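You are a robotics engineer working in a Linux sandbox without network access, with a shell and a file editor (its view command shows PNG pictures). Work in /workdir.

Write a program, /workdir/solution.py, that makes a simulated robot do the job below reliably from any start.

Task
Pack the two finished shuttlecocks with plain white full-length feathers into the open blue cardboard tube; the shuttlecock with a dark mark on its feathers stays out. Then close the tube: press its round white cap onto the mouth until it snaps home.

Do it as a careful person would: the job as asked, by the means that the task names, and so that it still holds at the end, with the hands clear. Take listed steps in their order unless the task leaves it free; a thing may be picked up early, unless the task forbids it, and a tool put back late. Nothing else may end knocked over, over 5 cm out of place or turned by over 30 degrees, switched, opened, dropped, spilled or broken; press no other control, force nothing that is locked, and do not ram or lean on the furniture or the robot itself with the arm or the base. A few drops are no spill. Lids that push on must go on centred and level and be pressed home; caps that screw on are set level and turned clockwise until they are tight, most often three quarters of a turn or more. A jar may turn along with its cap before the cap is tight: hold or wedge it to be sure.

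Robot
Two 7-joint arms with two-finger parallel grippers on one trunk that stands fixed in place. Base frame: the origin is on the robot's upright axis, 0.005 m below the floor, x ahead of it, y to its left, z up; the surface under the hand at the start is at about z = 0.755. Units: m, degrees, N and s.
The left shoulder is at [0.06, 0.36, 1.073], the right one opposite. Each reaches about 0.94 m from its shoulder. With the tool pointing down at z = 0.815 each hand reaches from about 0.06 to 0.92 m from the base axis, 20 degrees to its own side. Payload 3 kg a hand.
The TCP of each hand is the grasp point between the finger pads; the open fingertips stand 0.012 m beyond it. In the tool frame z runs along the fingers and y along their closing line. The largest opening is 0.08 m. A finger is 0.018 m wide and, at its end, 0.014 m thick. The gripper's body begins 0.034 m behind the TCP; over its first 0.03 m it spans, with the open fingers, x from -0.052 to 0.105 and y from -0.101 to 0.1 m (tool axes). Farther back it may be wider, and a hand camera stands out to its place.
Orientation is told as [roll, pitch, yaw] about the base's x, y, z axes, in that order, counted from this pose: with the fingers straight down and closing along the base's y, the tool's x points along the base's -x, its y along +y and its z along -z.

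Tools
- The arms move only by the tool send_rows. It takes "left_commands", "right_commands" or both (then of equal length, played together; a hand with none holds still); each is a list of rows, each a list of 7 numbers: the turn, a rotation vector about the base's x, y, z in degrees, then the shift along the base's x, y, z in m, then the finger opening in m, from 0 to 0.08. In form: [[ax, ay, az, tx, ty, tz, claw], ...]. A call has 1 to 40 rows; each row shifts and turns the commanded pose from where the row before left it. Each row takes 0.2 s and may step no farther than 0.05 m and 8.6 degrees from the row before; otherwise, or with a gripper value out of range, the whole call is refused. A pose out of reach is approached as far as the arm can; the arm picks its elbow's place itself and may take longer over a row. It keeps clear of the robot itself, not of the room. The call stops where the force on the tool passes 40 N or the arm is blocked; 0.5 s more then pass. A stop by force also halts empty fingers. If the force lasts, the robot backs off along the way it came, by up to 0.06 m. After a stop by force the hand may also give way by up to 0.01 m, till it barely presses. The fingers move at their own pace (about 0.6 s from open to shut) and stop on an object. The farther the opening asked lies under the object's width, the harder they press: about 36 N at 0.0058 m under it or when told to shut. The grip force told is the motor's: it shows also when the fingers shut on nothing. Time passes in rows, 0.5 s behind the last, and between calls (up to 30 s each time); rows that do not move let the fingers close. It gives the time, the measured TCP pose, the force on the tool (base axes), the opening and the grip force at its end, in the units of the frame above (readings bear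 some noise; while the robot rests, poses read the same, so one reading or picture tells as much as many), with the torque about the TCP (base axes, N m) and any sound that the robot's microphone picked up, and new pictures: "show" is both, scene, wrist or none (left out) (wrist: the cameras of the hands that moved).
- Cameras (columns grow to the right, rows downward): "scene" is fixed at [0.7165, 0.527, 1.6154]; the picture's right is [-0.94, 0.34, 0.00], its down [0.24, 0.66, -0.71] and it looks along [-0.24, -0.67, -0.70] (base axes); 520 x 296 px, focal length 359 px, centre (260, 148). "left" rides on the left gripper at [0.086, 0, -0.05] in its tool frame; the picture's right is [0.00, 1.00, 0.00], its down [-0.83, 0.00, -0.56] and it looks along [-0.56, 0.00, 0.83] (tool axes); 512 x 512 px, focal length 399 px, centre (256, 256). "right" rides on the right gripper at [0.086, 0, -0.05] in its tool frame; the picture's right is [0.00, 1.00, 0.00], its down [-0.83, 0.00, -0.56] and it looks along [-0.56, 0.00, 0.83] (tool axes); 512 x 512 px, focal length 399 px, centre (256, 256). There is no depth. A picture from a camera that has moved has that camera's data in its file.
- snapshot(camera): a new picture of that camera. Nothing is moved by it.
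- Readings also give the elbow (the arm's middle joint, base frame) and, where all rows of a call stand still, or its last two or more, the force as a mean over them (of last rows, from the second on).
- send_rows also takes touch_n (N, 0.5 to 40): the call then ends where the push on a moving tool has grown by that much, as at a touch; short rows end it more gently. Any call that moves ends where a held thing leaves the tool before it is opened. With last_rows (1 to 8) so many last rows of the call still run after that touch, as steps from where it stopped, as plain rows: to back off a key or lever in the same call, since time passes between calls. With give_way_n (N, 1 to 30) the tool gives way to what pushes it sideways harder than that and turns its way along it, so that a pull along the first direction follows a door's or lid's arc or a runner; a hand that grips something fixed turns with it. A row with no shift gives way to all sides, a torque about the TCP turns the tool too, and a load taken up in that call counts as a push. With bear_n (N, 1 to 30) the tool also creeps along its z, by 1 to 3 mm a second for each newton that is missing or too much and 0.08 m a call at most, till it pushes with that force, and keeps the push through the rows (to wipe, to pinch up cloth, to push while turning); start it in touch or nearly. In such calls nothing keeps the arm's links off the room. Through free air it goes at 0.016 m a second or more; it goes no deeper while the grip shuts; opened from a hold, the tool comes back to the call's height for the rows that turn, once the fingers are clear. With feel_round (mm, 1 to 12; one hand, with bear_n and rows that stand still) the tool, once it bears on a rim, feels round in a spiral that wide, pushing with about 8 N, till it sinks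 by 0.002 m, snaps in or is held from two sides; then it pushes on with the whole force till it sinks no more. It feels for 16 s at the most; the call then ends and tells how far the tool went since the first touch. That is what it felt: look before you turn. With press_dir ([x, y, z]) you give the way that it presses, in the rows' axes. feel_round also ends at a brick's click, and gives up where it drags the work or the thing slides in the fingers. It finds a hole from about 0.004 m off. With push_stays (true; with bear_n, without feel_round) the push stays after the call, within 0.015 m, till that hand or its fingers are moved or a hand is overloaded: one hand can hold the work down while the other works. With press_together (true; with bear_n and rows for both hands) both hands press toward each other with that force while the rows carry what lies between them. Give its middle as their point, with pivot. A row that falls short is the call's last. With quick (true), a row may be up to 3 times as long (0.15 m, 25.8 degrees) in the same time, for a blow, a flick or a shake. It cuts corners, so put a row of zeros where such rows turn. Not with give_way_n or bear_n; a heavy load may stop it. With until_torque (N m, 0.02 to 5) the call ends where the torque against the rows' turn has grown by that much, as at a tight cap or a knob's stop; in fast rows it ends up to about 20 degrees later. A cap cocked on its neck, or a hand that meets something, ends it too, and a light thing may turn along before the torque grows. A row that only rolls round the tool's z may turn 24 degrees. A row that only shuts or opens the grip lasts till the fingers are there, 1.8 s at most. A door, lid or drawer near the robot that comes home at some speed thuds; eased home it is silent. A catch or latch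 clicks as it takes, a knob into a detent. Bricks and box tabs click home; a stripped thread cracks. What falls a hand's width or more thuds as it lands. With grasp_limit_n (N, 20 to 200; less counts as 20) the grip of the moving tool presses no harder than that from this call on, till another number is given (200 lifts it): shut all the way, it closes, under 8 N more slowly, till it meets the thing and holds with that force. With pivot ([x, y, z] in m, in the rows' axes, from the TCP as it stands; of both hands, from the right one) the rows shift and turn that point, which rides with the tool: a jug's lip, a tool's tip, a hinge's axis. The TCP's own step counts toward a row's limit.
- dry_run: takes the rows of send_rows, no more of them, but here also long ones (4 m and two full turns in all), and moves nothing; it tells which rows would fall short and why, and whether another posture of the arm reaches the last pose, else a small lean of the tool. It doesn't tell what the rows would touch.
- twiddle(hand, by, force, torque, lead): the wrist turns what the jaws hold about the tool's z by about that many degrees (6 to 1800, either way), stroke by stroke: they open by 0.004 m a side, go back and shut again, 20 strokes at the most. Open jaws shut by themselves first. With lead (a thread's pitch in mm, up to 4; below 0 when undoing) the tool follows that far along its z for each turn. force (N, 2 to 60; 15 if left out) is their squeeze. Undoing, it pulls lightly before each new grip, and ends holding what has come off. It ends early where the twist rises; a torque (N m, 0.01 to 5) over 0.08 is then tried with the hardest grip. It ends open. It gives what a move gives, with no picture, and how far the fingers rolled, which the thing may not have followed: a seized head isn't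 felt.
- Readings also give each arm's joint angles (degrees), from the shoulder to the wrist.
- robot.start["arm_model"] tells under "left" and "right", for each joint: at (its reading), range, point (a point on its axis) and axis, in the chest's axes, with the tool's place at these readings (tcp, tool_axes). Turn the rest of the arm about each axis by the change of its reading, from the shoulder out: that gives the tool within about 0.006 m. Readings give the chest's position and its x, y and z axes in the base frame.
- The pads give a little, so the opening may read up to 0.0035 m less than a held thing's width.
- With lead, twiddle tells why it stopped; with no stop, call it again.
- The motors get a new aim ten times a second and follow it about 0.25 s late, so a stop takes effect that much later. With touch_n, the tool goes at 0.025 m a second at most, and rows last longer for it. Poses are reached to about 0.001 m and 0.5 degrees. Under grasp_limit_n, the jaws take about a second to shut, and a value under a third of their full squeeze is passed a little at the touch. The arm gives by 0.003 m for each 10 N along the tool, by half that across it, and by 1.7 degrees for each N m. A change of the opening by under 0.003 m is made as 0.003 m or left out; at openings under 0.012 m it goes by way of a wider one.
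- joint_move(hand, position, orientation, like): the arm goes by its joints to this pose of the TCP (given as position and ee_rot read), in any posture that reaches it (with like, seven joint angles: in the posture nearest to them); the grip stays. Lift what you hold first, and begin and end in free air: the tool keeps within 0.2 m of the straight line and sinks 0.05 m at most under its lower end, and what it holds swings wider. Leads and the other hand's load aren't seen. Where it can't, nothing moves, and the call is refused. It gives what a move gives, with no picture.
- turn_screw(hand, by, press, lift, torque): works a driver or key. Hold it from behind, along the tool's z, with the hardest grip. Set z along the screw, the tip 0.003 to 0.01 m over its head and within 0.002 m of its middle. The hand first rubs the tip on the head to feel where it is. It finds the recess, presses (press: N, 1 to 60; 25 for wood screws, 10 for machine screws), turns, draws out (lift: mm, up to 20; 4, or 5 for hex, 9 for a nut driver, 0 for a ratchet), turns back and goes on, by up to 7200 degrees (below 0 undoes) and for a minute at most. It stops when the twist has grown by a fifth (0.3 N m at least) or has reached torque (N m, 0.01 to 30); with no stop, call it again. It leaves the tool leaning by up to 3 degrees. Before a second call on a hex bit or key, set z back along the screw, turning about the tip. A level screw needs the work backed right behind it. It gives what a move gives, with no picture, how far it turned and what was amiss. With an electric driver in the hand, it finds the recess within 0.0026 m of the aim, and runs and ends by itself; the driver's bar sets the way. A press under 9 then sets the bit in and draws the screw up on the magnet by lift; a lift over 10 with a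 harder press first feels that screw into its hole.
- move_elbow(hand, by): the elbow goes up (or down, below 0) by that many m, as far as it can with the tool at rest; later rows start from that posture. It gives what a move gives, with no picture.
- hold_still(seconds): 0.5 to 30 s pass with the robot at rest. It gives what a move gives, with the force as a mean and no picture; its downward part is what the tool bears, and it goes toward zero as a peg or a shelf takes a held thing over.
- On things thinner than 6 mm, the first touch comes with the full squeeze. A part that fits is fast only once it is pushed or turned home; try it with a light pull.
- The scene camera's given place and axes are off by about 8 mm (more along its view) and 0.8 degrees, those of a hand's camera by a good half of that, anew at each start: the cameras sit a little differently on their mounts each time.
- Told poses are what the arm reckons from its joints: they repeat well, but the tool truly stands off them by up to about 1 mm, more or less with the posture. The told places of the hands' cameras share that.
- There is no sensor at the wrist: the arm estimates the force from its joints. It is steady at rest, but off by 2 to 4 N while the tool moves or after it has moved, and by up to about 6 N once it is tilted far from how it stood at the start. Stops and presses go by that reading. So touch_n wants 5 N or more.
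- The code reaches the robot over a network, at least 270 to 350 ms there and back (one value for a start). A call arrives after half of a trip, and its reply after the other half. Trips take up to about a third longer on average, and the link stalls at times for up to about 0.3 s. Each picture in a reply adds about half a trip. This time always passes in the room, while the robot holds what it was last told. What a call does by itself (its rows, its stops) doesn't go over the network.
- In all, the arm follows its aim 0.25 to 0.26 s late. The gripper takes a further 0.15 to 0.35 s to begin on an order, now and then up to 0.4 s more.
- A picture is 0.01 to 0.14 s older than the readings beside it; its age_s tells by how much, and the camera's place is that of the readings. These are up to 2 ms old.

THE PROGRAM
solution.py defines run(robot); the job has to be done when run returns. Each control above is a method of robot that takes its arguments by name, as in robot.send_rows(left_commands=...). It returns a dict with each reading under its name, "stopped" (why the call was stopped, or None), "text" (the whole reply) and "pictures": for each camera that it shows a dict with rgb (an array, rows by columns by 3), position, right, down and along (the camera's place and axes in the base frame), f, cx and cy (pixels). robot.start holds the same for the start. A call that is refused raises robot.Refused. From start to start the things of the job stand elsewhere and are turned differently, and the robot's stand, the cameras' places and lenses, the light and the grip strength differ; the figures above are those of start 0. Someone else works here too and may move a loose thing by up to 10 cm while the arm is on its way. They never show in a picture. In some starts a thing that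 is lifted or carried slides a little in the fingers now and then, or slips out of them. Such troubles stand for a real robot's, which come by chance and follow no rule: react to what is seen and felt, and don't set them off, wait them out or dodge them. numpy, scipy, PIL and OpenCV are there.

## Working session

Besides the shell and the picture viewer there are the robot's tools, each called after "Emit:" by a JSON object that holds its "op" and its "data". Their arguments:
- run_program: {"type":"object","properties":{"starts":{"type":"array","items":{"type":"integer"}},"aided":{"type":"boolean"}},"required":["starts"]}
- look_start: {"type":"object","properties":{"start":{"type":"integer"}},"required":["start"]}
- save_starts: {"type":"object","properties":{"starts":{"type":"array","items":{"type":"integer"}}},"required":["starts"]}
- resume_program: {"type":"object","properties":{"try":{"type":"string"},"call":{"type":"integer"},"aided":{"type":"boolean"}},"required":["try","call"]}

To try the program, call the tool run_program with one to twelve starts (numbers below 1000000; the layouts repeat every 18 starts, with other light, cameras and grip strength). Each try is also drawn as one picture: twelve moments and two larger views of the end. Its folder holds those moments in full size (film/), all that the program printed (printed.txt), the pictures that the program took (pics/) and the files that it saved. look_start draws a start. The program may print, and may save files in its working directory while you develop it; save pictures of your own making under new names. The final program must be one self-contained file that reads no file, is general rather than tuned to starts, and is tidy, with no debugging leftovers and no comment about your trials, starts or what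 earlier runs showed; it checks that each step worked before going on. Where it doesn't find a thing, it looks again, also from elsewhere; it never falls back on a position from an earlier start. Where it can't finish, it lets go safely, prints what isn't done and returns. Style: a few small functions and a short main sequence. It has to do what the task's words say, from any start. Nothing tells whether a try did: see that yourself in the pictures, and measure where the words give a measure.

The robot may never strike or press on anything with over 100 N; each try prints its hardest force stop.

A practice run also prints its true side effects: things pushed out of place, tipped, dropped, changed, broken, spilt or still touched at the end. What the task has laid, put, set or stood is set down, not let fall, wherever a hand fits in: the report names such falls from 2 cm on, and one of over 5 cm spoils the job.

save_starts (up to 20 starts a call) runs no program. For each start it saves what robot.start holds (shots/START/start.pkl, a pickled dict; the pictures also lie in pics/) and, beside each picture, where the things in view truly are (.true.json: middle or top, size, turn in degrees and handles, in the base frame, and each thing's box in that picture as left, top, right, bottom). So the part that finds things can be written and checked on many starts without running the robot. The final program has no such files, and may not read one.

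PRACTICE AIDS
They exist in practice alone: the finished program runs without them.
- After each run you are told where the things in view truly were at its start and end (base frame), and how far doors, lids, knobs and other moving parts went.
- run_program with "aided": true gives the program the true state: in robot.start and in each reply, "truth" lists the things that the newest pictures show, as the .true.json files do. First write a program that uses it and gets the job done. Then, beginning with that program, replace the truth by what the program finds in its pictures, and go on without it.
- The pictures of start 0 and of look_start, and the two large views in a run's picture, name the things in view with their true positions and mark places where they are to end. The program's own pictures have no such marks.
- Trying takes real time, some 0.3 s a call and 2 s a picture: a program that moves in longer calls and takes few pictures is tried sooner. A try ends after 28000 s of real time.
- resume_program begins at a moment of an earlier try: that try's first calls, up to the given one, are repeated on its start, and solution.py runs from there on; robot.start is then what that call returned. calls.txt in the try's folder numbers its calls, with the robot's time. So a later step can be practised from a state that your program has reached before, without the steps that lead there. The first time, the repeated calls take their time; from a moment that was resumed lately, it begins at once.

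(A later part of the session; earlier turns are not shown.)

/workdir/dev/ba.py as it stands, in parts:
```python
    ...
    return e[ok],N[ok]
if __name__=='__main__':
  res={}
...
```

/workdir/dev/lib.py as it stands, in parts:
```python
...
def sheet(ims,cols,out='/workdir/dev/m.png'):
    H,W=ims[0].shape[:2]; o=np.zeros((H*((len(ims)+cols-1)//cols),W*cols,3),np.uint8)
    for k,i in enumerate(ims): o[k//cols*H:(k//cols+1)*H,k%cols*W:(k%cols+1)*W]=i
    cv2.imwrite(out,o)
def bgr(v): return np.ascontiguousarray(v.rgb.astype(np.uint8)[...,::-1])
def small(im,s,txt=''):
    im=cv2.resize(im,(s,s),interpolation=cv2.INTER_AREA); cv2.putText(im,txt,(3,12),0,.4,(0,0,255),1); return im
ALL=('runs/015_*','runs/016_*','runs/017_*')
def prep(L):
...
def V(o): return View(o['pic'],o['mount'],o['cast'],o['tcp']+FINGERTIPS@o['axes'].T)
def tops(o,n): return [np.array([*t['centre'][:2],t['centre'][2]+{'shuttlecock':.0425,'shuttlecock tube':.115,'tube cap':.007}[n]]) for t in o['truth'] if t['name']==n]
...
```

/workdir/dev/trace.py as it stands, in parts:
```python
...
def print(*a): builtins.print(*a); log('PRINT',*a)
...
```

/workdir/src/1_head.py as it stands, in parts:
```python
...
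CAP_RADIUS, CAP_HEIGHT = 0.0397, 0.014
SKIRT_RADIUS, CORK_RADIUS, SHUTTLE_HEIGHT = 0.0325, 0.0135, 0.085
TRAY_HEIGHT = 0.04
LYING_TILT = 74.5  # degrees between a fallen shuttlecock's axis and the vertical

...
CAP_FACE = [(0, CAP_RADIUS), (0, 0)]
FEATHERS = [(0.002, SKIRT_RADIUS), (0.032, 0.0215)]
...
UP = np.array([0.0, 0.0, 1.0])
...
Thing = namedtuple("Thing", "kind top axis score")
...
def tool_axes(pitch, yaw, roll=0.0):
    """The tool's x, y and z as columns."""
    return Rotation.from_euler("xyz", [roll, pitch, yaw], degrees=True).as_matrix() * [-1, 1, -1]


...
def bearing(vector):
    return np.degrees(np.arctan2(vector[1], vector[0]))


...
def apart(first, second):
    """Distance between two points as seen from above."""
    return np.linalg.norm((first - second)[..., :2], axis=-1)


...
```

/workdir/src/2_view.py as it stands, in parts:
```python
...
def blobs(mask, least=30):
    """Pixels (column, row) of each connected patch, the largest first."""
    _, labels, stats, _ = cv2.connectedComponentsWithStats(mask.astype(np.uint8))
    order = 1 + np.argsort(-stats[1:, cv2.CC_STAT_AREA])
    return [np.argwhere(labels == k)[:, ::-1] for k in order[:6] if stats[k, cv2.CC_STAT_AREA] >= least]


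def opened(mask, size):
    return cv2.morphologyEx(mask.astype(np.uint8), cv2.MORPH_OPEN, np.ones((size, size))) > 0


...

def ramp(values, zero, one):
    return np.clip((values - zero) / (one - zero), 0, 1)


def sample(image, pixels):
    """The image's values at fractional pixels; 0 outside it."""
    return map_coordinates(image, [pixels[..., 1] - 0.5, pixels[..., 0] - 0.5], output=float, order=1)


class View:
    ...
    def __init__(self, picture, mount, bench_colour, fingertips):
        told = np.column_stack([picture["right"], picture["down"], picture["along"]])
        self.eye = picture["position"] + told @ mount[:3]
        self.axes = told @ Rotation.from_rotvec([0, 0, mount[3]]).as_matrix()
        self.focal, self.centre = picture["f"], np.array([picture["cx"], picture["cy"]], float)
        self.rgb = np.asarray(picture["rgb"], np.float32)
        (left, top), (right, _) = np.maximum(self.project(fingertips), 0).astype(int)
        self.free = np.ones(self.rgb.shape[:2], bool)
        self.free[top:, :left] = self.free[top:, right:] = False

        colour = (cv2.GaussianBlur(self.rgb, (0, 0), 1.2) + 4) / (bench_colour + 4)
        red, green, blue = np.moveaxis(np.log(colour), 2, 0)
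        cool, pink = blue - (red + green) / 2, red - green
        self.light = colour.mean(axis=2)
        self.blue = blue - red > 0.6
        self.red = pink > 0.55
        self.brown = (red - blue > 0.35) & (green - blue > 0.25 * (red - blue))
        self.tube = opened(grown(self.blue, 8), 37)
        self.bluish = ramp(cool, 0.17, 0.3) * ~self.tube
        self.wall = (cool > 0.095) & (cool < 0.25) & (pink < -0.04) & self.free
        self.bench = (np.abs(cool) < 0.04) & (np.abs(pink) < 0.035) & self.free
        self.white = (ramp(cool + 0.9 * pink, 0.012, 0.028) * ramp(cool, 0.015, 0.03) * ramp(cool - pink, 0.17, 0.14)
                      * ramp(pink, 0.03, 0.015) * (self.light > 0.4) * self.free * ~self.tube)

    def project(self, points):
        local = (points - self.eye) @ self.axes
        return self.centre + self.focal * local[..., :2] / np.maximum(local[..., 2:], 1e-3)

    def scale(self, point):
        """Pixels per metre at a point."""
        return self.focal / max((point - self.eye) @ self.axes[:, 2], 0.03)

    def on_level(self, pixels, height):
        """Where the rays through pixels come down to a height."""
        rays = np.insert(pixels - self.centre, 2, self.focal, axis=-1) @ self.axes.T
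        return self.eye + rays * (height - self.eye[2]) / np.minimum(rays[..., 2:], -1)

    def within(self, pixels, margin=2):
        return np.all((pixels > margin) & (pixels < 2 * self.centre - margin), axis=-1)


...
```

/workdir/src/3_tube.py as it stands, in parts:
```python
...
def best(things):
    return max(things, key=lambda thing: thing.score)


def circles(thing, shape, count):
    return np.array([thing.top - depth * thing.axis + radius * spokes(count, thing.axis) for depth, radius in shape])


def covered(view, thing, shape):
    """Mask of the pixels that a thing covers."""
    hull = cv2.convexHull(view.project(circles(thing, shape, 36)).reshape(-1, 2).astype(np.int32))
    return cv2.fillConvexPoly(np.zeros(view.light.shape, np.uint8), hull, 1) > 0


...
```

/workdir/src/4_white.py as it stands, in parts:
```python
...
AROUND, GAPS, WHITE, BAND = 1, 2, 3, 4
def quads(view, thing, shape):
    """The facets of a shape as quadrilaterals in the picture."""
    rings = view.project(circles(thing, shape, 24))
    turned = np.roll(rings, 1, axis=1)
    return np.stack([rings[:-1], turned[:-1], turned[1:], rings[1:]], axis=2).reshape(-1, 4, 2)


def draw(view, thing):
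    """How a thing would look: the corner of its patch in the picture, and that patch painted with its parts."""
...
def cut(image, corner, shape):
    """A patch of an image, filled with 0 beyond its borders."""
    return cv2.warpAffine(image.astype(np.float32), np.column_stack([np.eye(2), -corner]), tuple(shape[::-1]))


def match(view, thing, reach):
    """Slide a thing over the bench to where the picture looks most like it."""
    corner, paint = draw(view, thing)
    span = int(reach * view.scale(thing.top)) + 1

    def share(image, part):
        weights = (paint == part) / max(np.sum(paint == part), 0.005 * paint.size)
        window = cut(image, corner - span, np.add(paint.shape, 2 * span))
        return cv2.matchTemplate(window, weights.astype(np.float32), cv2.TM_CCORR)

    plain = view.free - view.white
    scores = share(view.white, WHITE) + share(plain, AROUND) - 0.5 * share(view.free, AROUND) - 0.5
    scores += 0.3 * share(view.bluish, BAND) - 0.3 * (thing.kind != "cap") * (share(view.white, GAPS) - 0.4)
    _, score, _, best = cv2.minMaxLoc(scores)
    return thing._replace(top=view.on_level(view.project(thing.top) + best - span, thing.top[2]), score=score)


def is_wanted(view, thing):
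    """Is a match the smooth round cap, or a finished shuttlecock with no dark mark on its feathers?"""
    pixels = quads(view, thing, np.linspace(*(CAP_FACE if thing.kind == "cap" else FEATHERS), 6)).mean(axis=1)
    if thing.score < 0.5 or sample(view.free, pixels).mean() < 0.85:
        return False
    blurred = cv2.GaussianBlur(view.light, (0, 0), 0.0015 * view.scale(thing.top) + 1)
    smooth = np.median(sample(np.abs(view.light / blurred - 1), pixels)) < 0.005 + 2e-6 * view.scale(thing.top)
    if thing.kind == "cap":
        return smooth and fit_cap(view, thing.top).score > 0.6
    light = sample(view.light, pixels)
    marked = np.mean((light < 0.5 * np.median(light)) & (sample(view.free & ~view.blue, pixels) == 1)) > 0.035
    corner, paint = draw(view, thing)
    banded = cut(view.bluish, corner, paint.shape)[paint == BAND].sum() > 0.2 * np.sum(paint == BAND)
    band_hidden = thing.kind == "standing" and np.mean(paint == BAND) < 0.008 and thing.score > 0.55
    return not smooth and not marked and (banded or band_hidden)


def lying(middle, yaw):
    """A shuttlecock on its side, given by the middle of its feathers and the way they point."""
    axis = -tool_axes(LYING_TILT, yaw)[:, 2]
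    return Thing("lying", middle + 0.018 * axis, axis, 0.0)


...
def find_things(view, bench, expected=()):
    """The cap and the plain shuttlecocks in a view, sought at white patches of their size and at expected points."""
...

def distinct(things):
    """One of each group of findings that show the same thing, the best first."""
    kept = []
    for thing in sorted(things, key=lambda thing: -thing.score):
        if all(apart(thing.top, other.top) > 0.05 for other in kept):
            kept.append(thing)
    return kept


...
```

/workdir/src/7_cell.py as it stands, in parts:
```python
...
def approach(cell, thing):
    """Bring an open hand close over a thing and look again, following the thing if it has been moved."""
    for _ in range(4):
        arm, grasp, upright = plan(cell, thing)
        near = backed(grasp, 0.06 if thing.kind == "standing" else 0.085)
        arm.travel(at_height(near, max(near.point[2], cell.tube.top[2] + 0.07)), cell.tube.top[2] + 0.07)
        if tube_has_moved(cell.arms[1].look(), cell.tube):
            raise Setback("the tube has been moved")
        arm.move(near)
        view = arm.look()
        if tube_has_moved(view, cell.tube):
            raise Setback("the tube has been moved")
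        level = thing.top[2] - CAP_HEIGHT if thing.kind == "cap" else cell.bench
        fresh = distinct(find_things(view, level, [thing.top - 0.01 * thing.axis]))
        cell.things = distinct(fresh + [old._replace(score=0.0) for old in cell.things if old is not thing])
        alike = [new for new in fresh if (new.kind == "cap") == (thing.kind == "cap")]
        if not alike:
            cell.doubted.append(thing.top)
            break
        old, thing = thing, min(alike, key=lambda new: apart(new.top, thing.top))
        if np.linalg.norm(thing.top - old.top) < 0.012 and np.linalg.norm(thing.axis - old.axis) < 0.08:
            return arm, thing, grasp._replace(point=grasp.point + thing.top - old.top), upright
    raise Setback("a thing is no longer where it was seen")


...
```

View /workdir/dev/m.png

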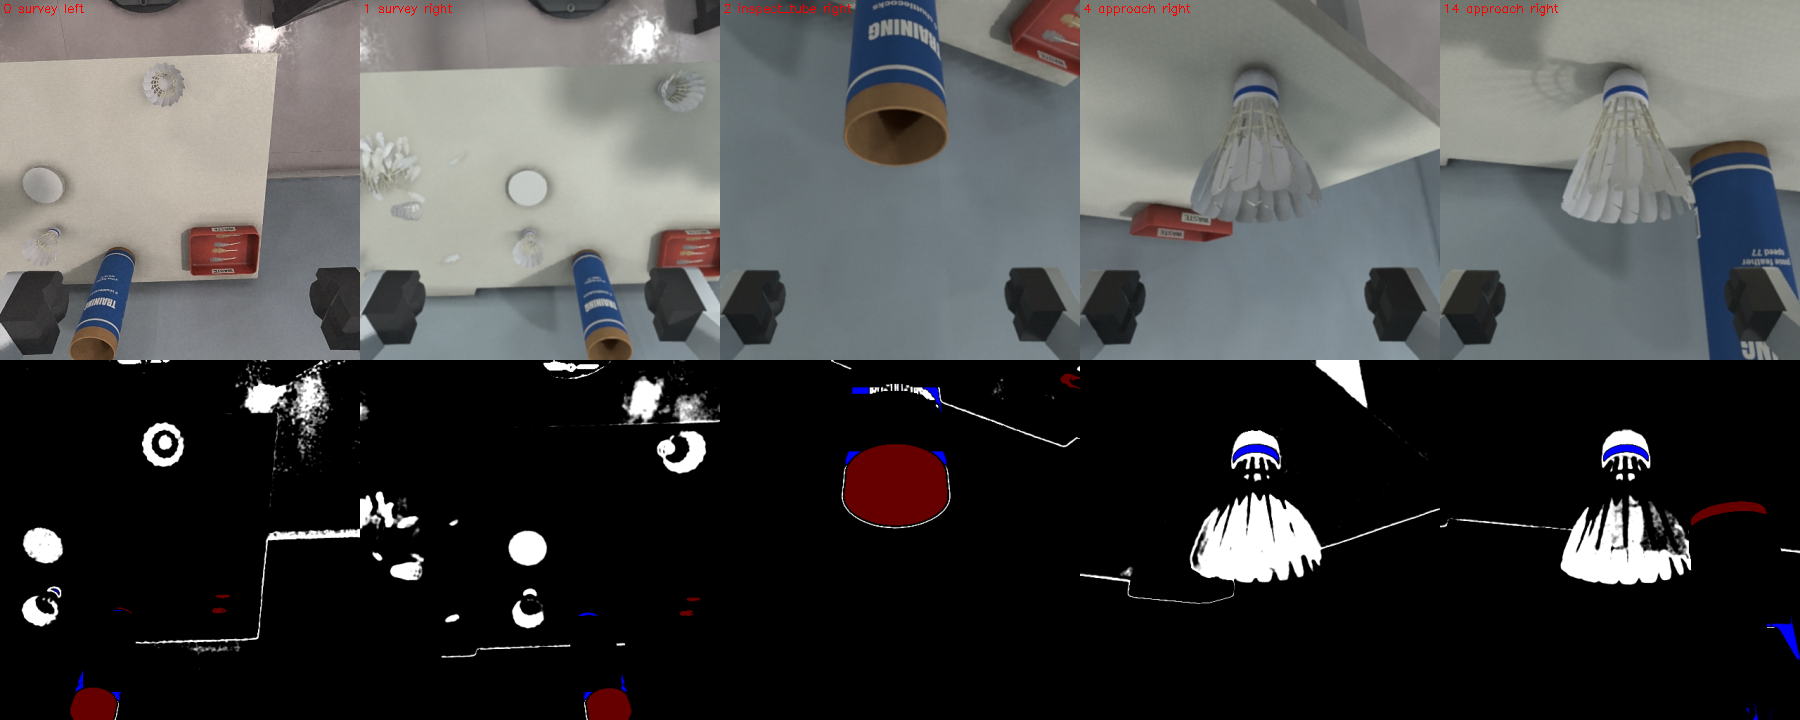

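```bash
cd /workdir && python3 - <<'E'
p='src/4_white.py'; s=open(p).read()
s=s.replace("if thing.score < 0.5 or sample(view.free, pixels).mean() < 0.85:","if thing.score < 0.5 or sample(view.free & ~view.blue, pixels).mean() < 0.85:")
open(p,'w').write(s)
E
cat > dev/e.py <<'E'
import sys
from lib import *
from multiprocessing import Pool
cv2.setNumThreads(1)
def one(d):
    L=prep(pickle.load(open(d+'/views.pkl','rb'))); s=d.split('/')[-1]; out=[]; rows=[]
    caps=[tops(o,'tube cap') for o in L if tops(o,'tube cap')]; cap0=caps[0][0]
    T=[tops(o,'shuttlecock tube') for o in L if tops(o,'shuttlecock tube')][0][0]; bench=T[2]-.23
    for k,o in enumerate(L[:26]):
        if o['tag'] not in ('survey','near','capnear','approach'): continue
        v=V(o)
        tr=[('standing',p) for p in tops(o,'shuttlecock') if np.linalg.norm((p-T)[:2])>.03]+[('cap',cap0)]
        near=o['tcp'][2]<1.0
        ex=[min(tr,key=lambda t:np.linalg.norm(t[1]-o['tcp']))[1]+[.005,.005,-.01]] if near else []
        t0=time.process_time(); raw=find_things(v,bench,ex); f=distinct(raw); dt=time.process_time()-t0
        for t in f:
            e=[t.top-q for kind,q in tr if kind==t.kind and np.linalg.norm(t.top-q)<.025]
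            if e: rows.append((t.kind,near,t.score,np.linalg.norm(e[0])*1e3,dt,s,k))
            else: out.append(f'FALSE {s} {k} {o["tag"]} {t.kind} {t.top} {t.score:.2f} {v.project(t.top)}')
        for kind,q in tr:
            w=Thing(kind,q,UP,0)
            if not any(t.kind==kind and np.linalg.norm(t.top-q)<.025 for t in f) and (sample(v.free,v.project(circles(w,CAP_FACE if kind=='cap' else FEATHERS,24)))==1).all():
                m=match(v,match(v,w,.02),.005)
                out.append(f'miss {s} {k} {o["tag"]} {kind} {v.project(q)} {m.score:.2f} {is_wanted(v,m)}'+(' TARGET' if near and np.linalg.norm(q-ex[0])<.02 else ''))
    return out,rows
ds=[d for p in (sys.argv[1:] or ALL+('runs/018_*',)) for d in sorted(glob.glob('/workdir/'+p))]
R=[]
with Pool(2) as P:
    for out,rows in P.imap(one,ds):
        for l in out: print(l)
        R+=rows
for kind in('cap','standing'):
    for near in (False,True):
        a=np.array([r[2:5] for r in R if r[0]==kind and r[1]==near]); print(kind,near,len(a),'score',np.percentile(a[:,0],[0,5,50]),'err',np.percentile(a[:,1],[50,95,100]),'t',a[:,2].mean())
E
time python3 dev/e.py
```

```text
miss 015_start9 4 near standing [241.54 339.68] 0.35 False
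miss 016_start0 3 survey standing [375.9  263.64] 0.82 False
miss 016_start10 2 survey standing [258.24 349.83] 0.77 False
miss 016_start12 3 survey standing [336.77 268.32] 0.90 False
miss 016_start14 2 survey standing [187.53 339.81] 0.81 False
miss 016_start4 2 survey standing [173.24 280.51] 0.86 False
miss 016_start8 2 survey standing [182.89 309.91] 0.83 False
miss 016_start8 3 survey standing [482.58 236.7 ] 0.76 False
miss 017_start101 2 survey standing [ 71.67 164.3 ] 0.90 True
miss 017_start102 2 survey standing [105.82 315.6 ] 0.77 False
miss 017_start102 3 survey standing [407.41 313.52] 0.78 False
miss 017_start107 2 survey standing [ 86.92 317.4 ] 0.73 False
miss 017_start107 3 survey standing [392.55 230.02] 0.83 False
miss 017_start108 2 survey standing [ 51.64 259.68] 0.75 False
miss 017_start108 3 survey standing [382.43 262.58] 0.85 False
FALSE 017_start109 3 survey cap [ 0.82 -0.14  0.76] 0.55 [277.69 391.27]
miss 017_start109 3 survey standing [279.01 393.34] 0.76 False
miss 017_start112 2 survey standing [ 88.76 222.06] 0.88 False
FALSE 018_start1 1 survey cap [ 0.82 -0.16  0.76] 0.55 [239.  361.6]
miss 018_start1 1 survey standing [243.08 362.03] 0.74 False
FALSE 018_start1 3 approach cap [ 0.83 -0.26  0.76] 0.61 [189.89 391.54]
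miss 018_start1 3 approach standing [193.55 394.03] 0.78 False
miss 018_start1 7 survey standing [241.78 359.89] 0.76 False
FALSE 018_start1 13 approach cap [ 0.83 -0.26  0.75] 0.60 [190.26 390.88]
miss 018_start1 14 approach standing [269.87 299.8 ] 0.81 True TARGET
FALSE 018_start1 15 survey cap [ 0.82 -0.16  0.76] 0.53 [237.55 360.44]
miss 018_start1 19 survey standing [332.68 323.3 ] 0.75 False
miss 018_start1 23 survey standing [250.54 265.87] 0.81 False
miss 018_start1 24 survey standing [117.06 169.3 ] 0.86 False
miss 018_start3 3 approach standing [426.5  325.12] 0.68 False
miss 018_start3 10 approach standing [156.65 227.61] 0.82 False
cap False 64 score [0.59 0.87 0.93] err [2.78 6.87 8.02] t 1.206039467609374
cap True 35 score [0.7  0.72 0.95] err [0.99 1.91 2.5 ] t 1.5929996544571436
standing False 50 score [0.74 0.77 0.89] err [2.27 8.74 9.2 ] t 1.279905153599999
standing True 60 score [0.58 0.72 1.01] err [1.08 2.98 6.  ] t 0.9041755985666673
real	1m48.901s
user	3m33.055s
sys	0m0.702s
```

```bash
cd /workdir && cat > dev/f.py <<'E'
import sys
from lib import *
def feats(view,thing):
    pixels = quads(view, thing, np.linspace(*(CAP_FACE if thing.kind == "cap" else FEATHERS), 6)).mean(axis=1)
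    blurred = cv2.GaussianBlur(view.light, (0, 0), 0.0015 * view.scale(thing.top) + 1)
    rough = np.median(sample(np.abs(view.light / blurred - 1), pixels))/( 0.005 + 2e-6 * view.scale(thing.top))
    light = sample(view.light, pixels)
    marked = np.mean((light < 0.5 * np.median(light)) & (sample(view.free & ~view.blue, pixels) == 1))
    corner, paint = draw(view, thing)
    return f"sc {thing.score:.2f} free {sample(view.free & ~view.blue, pixels).mean():.2f} rough {rough:.2f} mark {marked:.3f} band {cut(view.bluish, corner, paint.shape)[paint == BAND].sum()/max(1,np.sum(paint == BAND)):.2f} bandarea {np.mean(paint == BAND):.4f}"
if __name__=='__main__':
  ims=[];ims2=[]
  for a in sys.argv[1:]:
    d,k=a.split(':'); L=prep(pickle.load(open(f'runs/{d}/views.pkl','rb'))); o=L[int(k)]; v=V(o); T=tops(o,'shuttlecock tube')[0]
    for q in tops(o,'shuttlecock'):
        if np.linalg.norm((q-T)[:2])<.03 or not v.within(v.project(q)): continue
        m=match(v,match(v,Thing('standing',q,UP,0),.02),.005)
        if is_wanted(v,m) and len(sys.argv)>2: continue
        print(a,feats(v,m)); c,p=draw(v,m); n=max(p.shape); 
        ims.append(cv2.resize(np.dstack([cut(bgr(v)[...,j],c,(n,n)) for j in range(3)]).astype(np.uint8),(180,180)))
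        pp=np.zeros((n,n)); pp[:p.shape[0],:p.shape[1]]=p==BAND
        ims2.append(cv2.resize((np.dstack([cut(v.bluish,c,(n,n)),.6*cut(v.white,c,(n,n)),pp])*255).astype(np.uint8),(180,180)))
  sheet(ims+ims2,len(ims))
E
python3 dev/f.py 016_start0:3 016_start10:2 016_start12:3 016_start4:2 017_start102:2 017_start107:2 017_start109:3 017_start112:2 018_start1:1 018_start1:3
```

```text
016_start0:3 sc 0.82 free 1.00 rough 2.60 mark 0.000 band 0.00 bandarea 0.0091
016_start10:2 sc 0.75 free 1.00 rough 3.04 mark 0.000 band 0.00 bandarea 0.0115
016_start10:2 sc 0.77 free 1.00 rough 3.24 mark 0.000 band 0.00 bandarea 0.0098
016_start12:3 sc 0.81 free 1.00 rough 2.12 mark 0.000 band 0.00 bandarea 0.0112
016_start12:3 sc 0.90 free 1.00 rough 2.85 mark 0.000 band 0.00 bandarea 0.0088
016_start4:2 sc 0.86 free 1.00 rough 2.17 mark 0.000 band 0.00 bandarea 0.0096
016_start4:2 sc 0.89 free 1.00 rough 1.41 mark 0.000 band 0.00 bandarea 0.0101
017_start102:2 sc 0.77 free 1.00 rough 1.37 mark 0.000 band 0.00 bandarea 0.0114
017_start102:2 sc 0.50 free 0.92 rough 2.03 mark 0.000 band 0.00 bandarea 0.0116
017_start107:2 sc 0.80 free 1.00 rough 2.10 mark 0.000 band 0.00 bandarea 0.0107
017_start107:2 sc 0.73 free 1.00 rough 1.66 mark 0.000 band 0.01 bandarea 0.0113
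017_start109:3 sc 0.49 free 0.92 rough 1.91 mark 0.000 band 0.00 bandarea 0.0102
017_start109:3 sc 0.76 free 1.00 rough 1.65 mark 0.000 band 0.00 bandarea 0.0124
017_start112:2 sc 0.86 free 1.00 rough 2.60 mark 0.000 band 0.00 bandarea 0.0100
017_start112:2 sc 0.88 free 1.00 rough 2.31 mark 0.000 band 0.00 bandarea 0.0101
018_start1:1 sc 0.92 free 1.00 rough 2.96 mark 0.000 band 0.00 bandarea 0.0092
018_start1:1 sc 0.74 free 1.00 rough 1.43 mark 0.000 band 0.00 bandarea 0.0110
018_start1:3 sc 0.78 free 1.00 rough 1.13 mark 0.000 band 0.16 bandarea 0.0150
```

View /workdir/dev/m.png

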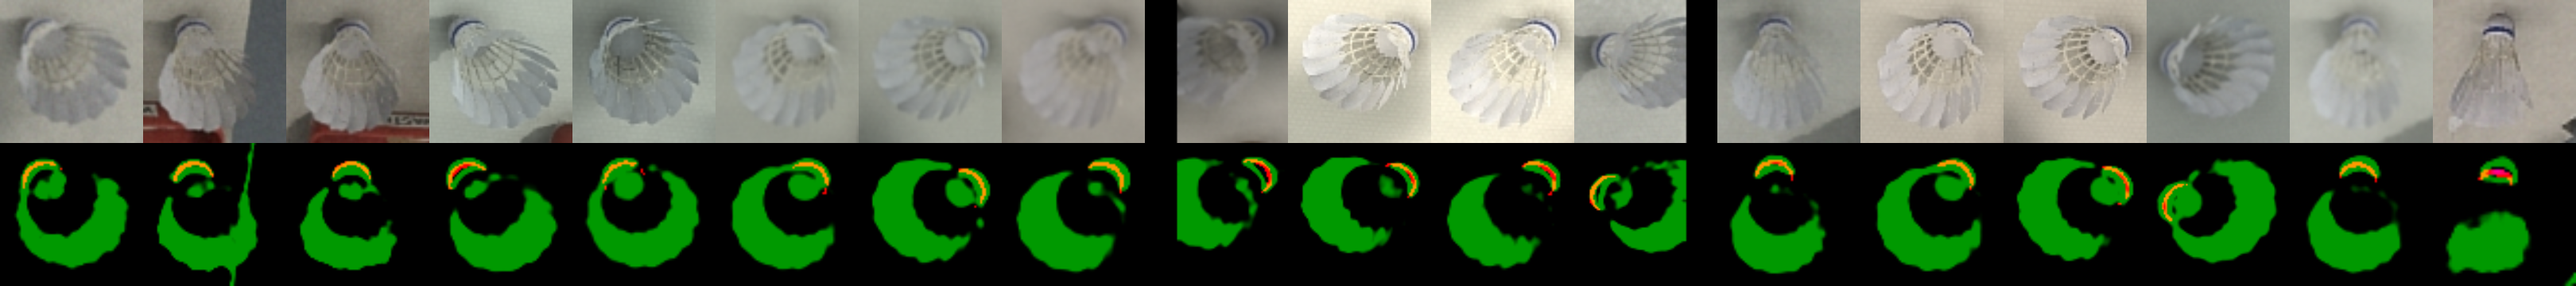

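```bash
cd /workdir && python3 - <<'E'
p='src/2_view.py'; s=open(p).read()
s=s.replace("ramp(cool, 0.17, 0.3) * ~self.tube","ramp(cool + pink, 0.08, 0.14) * ~self.tube")
open(p,'w').write(s)
p='src/4_white.py'; s=open(p).read()
s=s.replace('''np.mean(paint == BAND) < 0.008 and thing.score > 0.55''','''np.sum(paint == BAND) < max(100, 0.008 * paint.size) and thing.score > 0.6''')
open(p,'w').write(s)
E
time python3 dev/e.py
```

```text
FALSE 015_start1 2 survey lying [0.39 0.35 0.77] 0.72 [367.53 101.72]
FALSE 015_start13 2 survey standing [0.85 0.28 0.84] 0.68 [303.4  450.73]
FALSE 015_start5 2 survey lying [0.31 0.43 0.78] 0.76 [443.49  40.2 ]
FALSE 015_start9 2 survey lying [0.37 0.36 0.78] 0.82 [367.98  87.09]
FALSE 015_start9 2 survey standing [0.8  0.29 0.83] 0.69 [299.32 412.73]
FALSE 015_start9 2 survey standing [ 0.59 -0.06  0.83] 0.67 [ 29.72 277.98]
miss 015_start9 4 near standing [241.54 339.68] 0.35 False
FALSE 016_start0 2 survey lying [0.38 0.35 0.79] 0.79 [367.19 104.3 ]
FALSE 016_start0 2 survey lying [0.3  0.49 0.79] 0.57 [503.96  25.07]
FALSE 016_start10 2 survey lying [0.91 0.27 0.79] 0.75 [287.03 450.4 ]
FALSE 016_start10 2 survey lying [0.75 0.22 0.79] 0.73 [258.28 360.6 ]
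FALSE 016_start10 2 survey standing [0.84 0.28 0.84] 0.66 [298.81 440.57]
FALSE 016_start10 7 near lying [0.74 0.24 0.79] 0.72 [259.8  294.57]
FALSE 016_start11 2 survey lying [ 0.44 -0.05  0.79] 0.62 [ 45.31 145.99]
FALSE 016_start11 3 survey lying [0.47 0.05 0.79] 0.60 [444.63 177.94]
FALSE 016_start14 2 survey lying [0.3  0.49 0.78] 0.72 [493.02  26.64]
FALSE 016_start15 2 survey lying [0.92 0.34 0.78] 0.83 [329.86 450.19]
FALSE 016_start15 2 survey lying [0.37 0.36 0.78] 0.80 [370.77  98.57]
FALSE 016_start15 2 survey standing [0.85 0.33 0.83] 0.77 [330.94 441.66]
FALSE 016_start16 2 survey lying [0.32 0.48 0.78] 0.75 [475.13  39.43]
FALSE 016_start16 2 survey lying [0.95 0.21 0.78] 0.60 [254.07 462.72]
FALSE 016_start16 2 survey standing [0.88 0.23 0.83] 0.58 [261.44 455.66]
FALSE 016_start2 2 survey lying [0.34 0.45 0.78] 0.63 [450.88  62.09]
FALSE 016_start2 2 survey lying [0.61 0.45 0.78] 0.63 [418.66 276.21]
FALSE 016_start2 3 survey lying [0.47 0.11 0.78] 0.60 [485.74 176.36]
FALSE 016_start4 2 survey lying [0.31 0.49 0.78] 0.74 [482.81  27.83]
FALSE 016_start4 4 near lying [0.65 0.11 0.78] 0.75 [254.41 289.98]
FALSE 016_start6 2 survey lying [0.3  0.49 0.78] 0.80 [497.25  32.95]
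FALSE 016_start6 2 survey lying [0.95 0.22 0.78] 0.72 [255.49 466.24]
FALSE 016_start6 2 survey standing [0.87 0.22 0.83] 0.67 [256.34 456.21]
FALSE 016_start6 2 survey standing [ 0.64 -0.07  0.83] 0.67 [ 33.73 311.37]
FALSE 016_start6 2 survey lying [0.38 0.44 0.78] 0.59 [439.33 101.21]
FALSE 016_start6 7 near lying [0.9  0.14 0.78] 0.62 [307.01 453.31]
FALSE 016_start8 2 survey lying [0.3  0.48 0.78] 0.79 [486.78  25.69]
FALSE 016_start8 4 near lying [0.7  0.12 0.78] 0.79 [383.46 363.65]
FALSE 016_start8 7 near lying [0.7  0.12 0.78] 0.79 [281.37 291.33]
FALSE 017_start101 2 survey lying [0.63 0.37 0.77] 0.58 [359.13 288.24]
FALSE 017_start101 4 near lying [0.63 0.16 0.77] 0.73 [220.79 289.96]
FALSE 017_start102 2 survey lying [0.38 0.45 0.77] 0.63 [444.87  98.41]
FALSE 017_start103 2 survey lying [0.91 0.36 0.77] 0.76 [340.17 446.36]
FALSE 017_start103 2 survey lying [0.91 0.29 0.77] 0.72 [296.42 446.01]
FALSE 017_start103 2 survey standing [0.84 0.35 0.83] 0.71 [343.81 436.63]
FALSE 017_start103 2 survey standing [0.84 0.28 0.83] 0.64 [294.08 435.86]
FALSE 017_start104 2 survey lying [0.36 0.44 0.78] 0.68 [444.13  87.85]
FALSE 017_start105 2 survey lying [0.37 0.36 0.79] 0.81 [371.69  92.65]
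FALSE 017_start105 2 survey lying [0.91 0.35 0.79] 0.79 [330.9 451.6]
FALSE 017_start105 2 survey standing [0.84 0.33 0.84] 0.75 [329.97 442.14]
FALSE 017_start106 2 survey standing [0.88 0.22 0.84] 0.64 [253.99 460.7 ]
FALSE 017_start106 2 survey lying [0.39 0.45 0.78] 0.61 [443.04 112.22]
FALSE 017_start107 2 survey lying [ 0.54 -0.07  0.79] 0.62 [ 34.63 230.16]
FALSE 017_start107 7 near lying [0.7  0.02 0.79] 0.65 [262.08 318.34]
FALSE 017_start108 2 survey lying [0.38 0.36 0.77] 0.79 [371.75 100.46]
FALSE 017_start108 2 survey lying [0.3  0.5  0.77] 0.58 [501.1   27.31]
FALSE 017_start109 2 survey lying [0.37 0.43 0.77] 0.51 [433.73  83.4 ]
FALSE 017_start109 3 survey cap [ 0.82 -0.14  0.76] 0.55 [277.69 391.27]
FALSE 017_start110 2 survey lying [0.58 0.44 0.79] 0.62 [421.91 260.87]
FALSE 017_start111 2 survey lying [0.63 0.37 0.79] 0.59 [366.56 295.07]
FALSE 017_start112 2 survey lying [ 0.52 -0.03  0.78] 0.63 [ 66.61 217.16]
FALSE 017_start112 3 survey lying [0.65 0.15 0.78] 0.70 [479.56 305.56]
FALSE 017_start112 4 near lying [0.66 0.11 0.78] 0.77 [258.31 316.89]
FALSE 018_start1 1 survey cap [ 0.82 -0.16  0.76] 0.55 [239.  361.6]
FALSE 018_start1 3 approach standing [ 0.61 -0.05  0.83] 0.68 [150.17 347.03]
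FALSE 018_start1 3 approach lying [0.91 0.27 0.77] 0.64 [388.95 301.6 ]
FALSE 018_start1 3 approach cap [ 0.83 -0.26  0.76] 0.61 [189.89 391.54]
FALSE 018_start1 3 approach standing [0.83 0.29 0.83] 0.56 [373.09 304.9 ]
FALSE 018_start1 4 approach lying [0.84 0.11 0.77] 0.52 [ 42.86 321.05]
FALSE 018_start1 8 survey lying [0.39 0.35 0.77] 0.68 [447.79  51.97]
FALSE 018_start1 13 approach standing [ 0.61 -0.05  0.83] 0.65 [149.52 347.06]
FALSE 018_start1 13 approach cap [ 0.83 -0.26  0.75] 0.60 [190.26 390.88]
miss 018_start1 14 approach standing [269.87 299.8 ] 0.83 True TARGET
FALSE 018_start1 15 survey cap [ 0.82 -0.16  0.76] 0.53 [237.55 360.44]
FALSE 018_start1 16 survey lying [0.92 0.19 0.77] 0.62 [296.13 412.39]
FALSE 018_start1 16 survey standing [0.85 0.17 0.83] 0.58 [289.15 405.12]
FALSE 018_start1 21 survey lying [0.38 0.15 0.77] 0.75 [374.38 158.14]
FALSE 018_start1 21 survey lying [0.26 0.12 0.77] 0.52 [350.06  33.49]
FALSE 018_start1 22 survey lying [0.79 0.35 0.77] 0.79 [320.12  32.77]
FALSE 018_start1 22 survey standing [ 0.67 -0.06  0.83] 0.65 [155.3  377.72]
FALSE 018_start3 0 survey lying [0.61 0.36 0.78] 0.62 [421.07 237.63]
FALSE 018_start3 3 approach standing [ 0.49 -0.19  0.83] 0.67 [353.8  242.06]
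FALSE 018_start3 7 survey lying [0.61 0.36 0.78] 0.63 [422.52 240.05]
FALSE 018_start3 10 approach lying [0.7  0.38 0.78] 0.79 [351.41 209.92]
FALSE 018_start3 10 approach standing [ 0.5  -0.03  0.83] 0.71 [ 86.93 320.07]
FALSE 018_start3 10 approach lying [ 0.86 -0.69  0.78] 0.60 [117.51 452.66]
FALSE 018_start3 15 survey lying [0.61 0.36 0.78] 0.64 [419.91 239.56]
FALSE 018_start3 17 approach lying [0.7  0.39 0.78] 0.81 [352.33 207.73]
FALSE 018_start3 17 approach standing [ 0.49 -0.03  0.83] 0.73 [ 87.08 317.3 ]
FALSE 018_start3 17 approach lying [ 0.76 -0.54  0.78] 0.59 [106.14 426.43]
cap False 64 score [0.59 0.87 0.93] err [2.78 6.87 8.02] t 1.2604404470781259
cap True 35 score [0.7  0.72 0.95] err [0.99 1.91 2.5 ] t 1.6906262681428579
standing False 107 score [0.51 0.65 0.89] err [2.5  7.45 9.2 ] t 1.3817688468785043
standing True 61 score [0.61 0.77 1.08] err [1.1  2.98 4.57] t 0.9424291762786875
real	1m52.977s
user	3m43.054s
sys	0m0.676s
```

```bash
cd /workdir && cat > dev/v.py <<'E'
import sys
from lib import *
ims=[]; ims2=[]
for a in sys.argv[1:]:
    d,k=a.split(':'); o=prep(pickle.load(open(f'runs/{d}/views.pkl','rb')))[int(k)]; v=V(o); ims.append(small(bgr(v),360,f"{a} {o['tag']} {o['side']}"))
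    ims2.append(small((np.dstack([np.maximum(v.bluish,.7*v.white),.7*v.white,np.maximum(.7*v.white,.4*v.brown)])*255).astype(np.uint8),360))
sheet(ims+ims2,len(ims))
E
python3 dev/v.py 015_start9:2 016_start10:2 016_start4:4 017_start103:2 016_start11:2
```

```text
(no output)
```

View /workdir/dev/m.png

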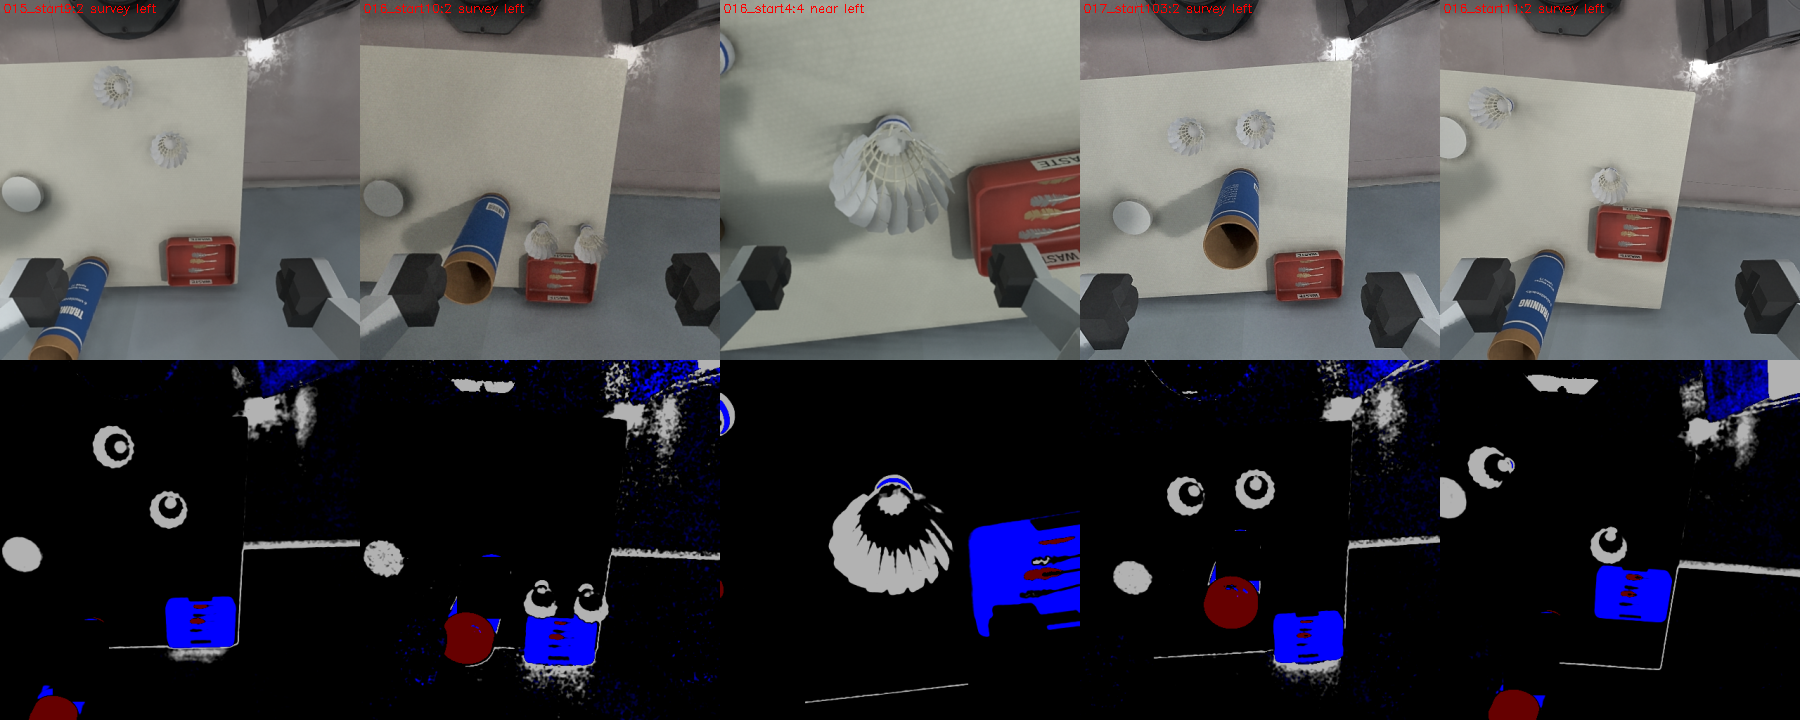

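```bash
cd /workdir && python3 - <<'E'
p='src/2_view.py'; s=open(p).read()
s=s.replace("ramp(cool + pink, 0.08, 0.14) * ~self.tube","ramp(cool, 0.16, 0.28) * ~self.tube")
s=s.replace("self.bench = (np.abs(cool) < 0.04) & (np.abs(pink) < 0.035) & self.free","self.bench = (np.abs(cool) < 0.04) & (np.abs(cool + pink) < 0.025) & self.free")
s=s.replace('''def ramp(values''','''def hull_mask(pixels, shape):
    return cv2.fillConvexPoly(np.zeros(shape, np.uint8), cv2.convexHull(pixels.reshape(-1, 2).astype(np.int32)), 1) > 0


def ramp(values''')
open(p,'w').write(s)
p='src/3_tube.py'; s=open(p).read()
s=s.replace('''    hull = cv2.convexHull(view.project(circles(thing, shape, 36)).reshape(-1, 2).astype(np.int32))
    return cv2.fillConvexPoly(np.zeros(view.light.shape, np.uint8), hull, 1) > 0
''','''    return hull_mask(view.project(circles(thing, shape, 36)), view.light.shape)
''')
open(p,'w').write(s)
p='src/4_white.py'; s=open(p).read()
a=s.index('def lying('); b=s.index('def distinct(')
s=s[:a]+'''def white_middle(thing):
    return thing.top - (thing.kind != "cap") * FEATHERS_MIDDLE * thing.axis


def lying(middle, yaw):
    """A shuttlecock on its side, given by the middle of its feathers and the way they point."""
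    axis = -tool_axes(LYING_TILT, yaw)[:, 2]
    return Thing("lying", middle + FEATHERS_MIDDLE * axis, axis, 0.0)


def guesses_at(view, pixel, bench):
    """The cap, a standing and a lying shuttlecock that would each show as a white patch round a pixel."""
    feathers = view.on_level(pixel, bench + SHUTTLE_HEIGHT - FEATHERS_MIDDLE)
    return [Thing("cap", view.on_level(pixel, bench + CAP_HEIGHT), UP, 0.0),
            Thing("standing", feathers + FEATHERS_MIDDLE * UP, UP, 0.0), lying(view.on_level(pixel, bench + 0.0265), 0)]


def refine(view, thing):
    for reach, turns in ((0.035, range(0, 360, 20)), (0.012, range(-15, 16, 5)), (0.004, (-2, 0, 2))):
        turned = [lying(white_middle(thing), bearing(thing.axis) + turn) for turn in turns]
        thing = best(match(view, guess, reach) for guess in (turned if thing.kind == "lying" else [thing]))
    return thing


def bench_grid(height, step):
    return np.stack(np.meshgrid(np.arange(0.25, 1.0, step), np.arange(-0.7, 0.7, step), [height]), axis=-1)[:, :, 0]


def find_things(view, bench, expected=()):
    """The cap and the plain shuttlecocks in a view, sought where expected and at white patches of their size."""
    pixels = view.project(bench_grid(bench + 0.04, 0.004))
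    white = sample(view.white, pixels)
    spots = gaussian_filter(white, 4) - gaussian_filter(white, 14)
    seeds = pixels[(spots == maximum_filter(spots, 17)) & (spots > 0.2)]
    top = hull_mask(np.vstack(blobs(opened(view.bench, 7), 2000) or [[0, 0]]), view.light.shape)
    found = [refine(view, guess) for seed in seeds for guess in guesses_at(view, seed, bench)]
    found = [thing for thing in found if sample(top, view.project(np.array([[*white_middle(thing)[:2], bench]]))).all()]
    kept = []
    for thing in sorted(found + [refine(view, thing) for thing in expected], key=lambda thing: -thing.score):
        others = [view.on_level(view.project(white_middle(other)), white_middle(thing)[2]) for other in kept]
        if all(apart(white_middle(thing), other) > 0.04 for other in others) and is_wanted(view, thing):
            kept.append(thing)
    return kept


'''+s[b:]
s=s.replace("if thing.score < 0.5 or","if thing.score < 0.55 or")
open(p,'w').write(s)
p='src/1_head.py'; s=open(p).read()
s=s.replace("TRAY_HEIGHT = 0.04\n","FEATHERS_MIDDLE = 0.018  # under their tips\nTRAY_HEIGHT = 0.04\n")
open(p,'w').write(s)
p='src/7_cell.py'; s=open(p).read()
s=s.replace("fresh = distinct(find_things(view, level, [thing.top - 0.01 * thing.axis]))","fresh = find_things(view, level, [thing])")
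open(p,'w').write(s)
p='dev/e.py'; s=open(p).read()
s=s.replace("ex=[min(tr,key=lambda t:np.linalg.norm(t[1]-o['tcp']))[1]+[.005,.005,-.01]] if near else []","tt=min(tr,key=lambda t:np.linalg.norm(t[1]-o['tcp'])); ex=[Thing(tt[0],tt[1]+[.007,.005,0],UP,0)] if near else []")
s=s.replace("q-ex[0])","q-ex[0].top)")
open(p,'w').write(s)
E
time python3 dev/e.py
```

```text
miss 015_start9 4 near standing [241.54 339.68] 0.35 False
miss 017_start109 7 near standing [260.   209.81] 0.89 True TARGET
miss 018_start1 14 approach standing [269.87 299.8 ] 0.81 True TARGET
cap False 64 score [0.59 0.87 0.93] err [2.78 6.87 8.02] t 1.3024591710156264
cap True 35 score [0.7  0.72 0.95] err [0.96 1.9  2.5 ] t 0.9747241786857146
standing False 99 score [0.6  0.73 0.86] err [2.74 7.76 9.2 ] t 1.4295947416464658
standing True 59 score [0.58 0.73 1.03] err [1.   2.75 6.  ] t 0.6393099559491517
real	1m35.643s
user	3m6.353s
sys	0m0.776s
```

```bash
cd /workdir && cat > dev/g.py <<'E'
from f import *
for a in sys.argv[1:]:
    d,k=a.split(':'); L=prep(pickle.load(open(f'runs/{d}/views.pkl','rb'))); o=L[int(k)]; v=V(o)
    q=min(tops(o,'shuttlecock'),key=lambda q:np.linalg.norm(q-o['tcp']))
    t=Thing('standing',q+[.007,.005,0],UP,0)
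    for r in (.035,.012,.004,.004,.004):
        t=match(v,t,r); print(a,(t.top-q)*1e3,feats(v,t))
E
python3 dev/g.py 017_start109:7 018_start1:14; python3 dev/v.py 017_start109:7 018_start1:14 015_start9:4
```

```text
017_start109:7 [-5.15 -1.68  0.  ] sc 0.66 free 1.00 rough 2.92 mark 0.008 band 0.00 bandarea 0.0088
017_start109:7 [5.19 1.19 0.  ] sc 0.88 free 1.00 rough 2.25 mark 0.000 band 0.00 bandarea 0.0091
017_start109:7 [-3.4  -1.45  0.  ] sc 0.76 free 1.00 rough 3.03 mark 0.000 band 0.00 bandarea 0.0088
017_start109:7 [3.78 1.05 0.  ] sc 0.90 free 1.00 rough 2.13 mark 0.000 band 0.02 bandarea 0.0091
017_start109:7 [-2.27 -1.12  0.  ] sc 0.80 free 1.00 rough 2.85 mark 0.000 band 0.19 bandarea 0.0089
018_start1:14 [-6.72 -3.17  0.  ] sc 0.72 free 1.00 rough 3.15 mark 0.008 band 0.00 bandarea 0.0103
018_start1:14 [15.77  3.45  0.  ] sc 0.83 free 1.00 rough 2.41 mark 0.000 band 0.00 bandarea 0.0113
018_start1:14 [10.54 -2.48  0.  ] sc 0.60 free 1.00 rough 2.63 mark 0.000 band 0.05 bandarea 0.0109
018_start1:14 [-5.14 -4.44  0.  ] sc 0.69 free 1.00 rough 2.96 mark 0.008 band 0.01 bandarea 0.0104
018_start1:14 [11.13  1.23  0.  ] sc 0.83 free 1.00 rough 2.64 mark 0.000 band 0.00 bandarea 0.0110
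```

View /workdir/dev/m.png

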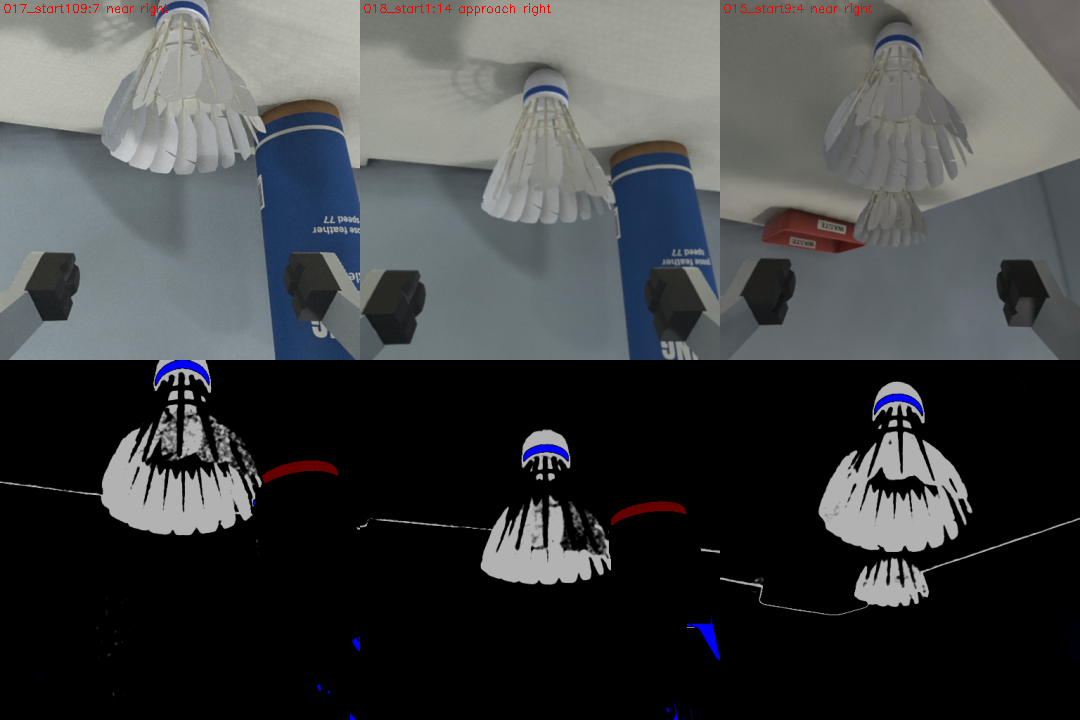

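```bash
cd /workdir && python3 - <<'E'
p='src/4_white.py'; s=open(p).read()
s=s.replace('''    _, score, _, best = cv2.minMaxLoc(scores)
    return thing._replace(top=view.on_level(view.project(thing.top) + best - span, thing.top[2]), score=score)
''','''    _, score, _, shift = cv2.minMaxLoc(scores)
    waist = thing.top - 0.055 * thing.axis * (thing.kind != "cap")
    return thing._replace(top=thing.top + view.on_level(view.project(waist) + shift - span, waist[2]) - waist, score=score)
''')
open(p,'w').write(s)
E
python3 dev/g.py 017_start109:7 018_start1:14;  python3 dev/e.py
```

```text
017_start109:7 [-0.99 -0.82 -0.  ] sc 0.66 free 1.00 rough 2.93 mark 0.008 band 0.58 bandarea 0.0088
017_start109:7 [ 0.51 -0.02  0.  ] sc 0.92 free 0.99 rough 2.36 mark 0.000 band 0.94 bandarea 0.0091
017_start109:7 [ 0.5  -0.03 -0.  ] sc 0.89 free 0.99 rough 2.36 mark 0.000 band 0.94 bandarea 0.0091
017_start109:7 [ 0.49 -0.04  0.  ] sc 0.89 free 0.99 rough 2.36 mark 0.000 band 0.94 bandarea 0.0091
017_start109:7 [ 0.48 -0.05 -0.  ] sc 0.89 free 0.99 rough 2.34 mark 0.000 band 0.94 bandarea 0.0092
018_start1:14 [ 0.29 -1.43 -0.  ] sc 0.72 free 1.00 rough 2.84 mark 0.000 band 0.67 bandarea 0.0107
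018_start1:14 [ 2.33 -0.8   0.  ] sc 0.88 free 1.00 rough 1.84 mark 0.000 band 0.91 bandarea 0.0105
018_start1:14 [ 1.62 -1.01 -0.  ] sc 0.85 free 1.00 rough 2.32 mark 0.000 band 0.92 bandarea 0.0106
018_start1:14 [ 2.29 -0.8   0.  ] sc 0.86 free 1.00 rough 1.89 mark 0.000 band 0.91 bandarea 0.0105
018_start1:14 [ 1.58 -1.   -0.  ] sc 0.85 free 1.00 rough 2.35 mark 0.000 band 0.91 bandarea 0.0105
miss 015_start9 4 near standing [241.54 339.68] 0.34 False
FALSE 018_start3 3 approach standing [ 0.62 -0.41  0.83] 0.60 [173.52 189.51]
cap False 64 score [0.59 0.87 0.93] err [2.78 6.87 8.02] t 1.2941639874999997
cap True 35 score [0.7  0.72 0.95] err [0.96 1.9  2.5 ] t 0.9338426646571425
standing False 99 score [0.6  0.74 0.86] err [2.71 7.38 9.67] t 1.4013201134141406
standing True 62 score [0.58 0.86 1.02] err [0.9  2.3  2.68] t 0.6085462311935481
```

```bash
cd /workdir && sed -i 's/0.008 \* paint.size) and thing.score > 0.6$/0.008 * paint.size) and thing.score > 0.65/' src/4_white.py && grep -n "band_hidden =" src/4_white.py && cat src/*.py dev/trace.py > solution.py
```

```text
67:    band_hidden = thing.kind == "standing" and np.sum(paint == BAND) < max(100, 0.008 * paint.size) and thing.score > 0.65
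```

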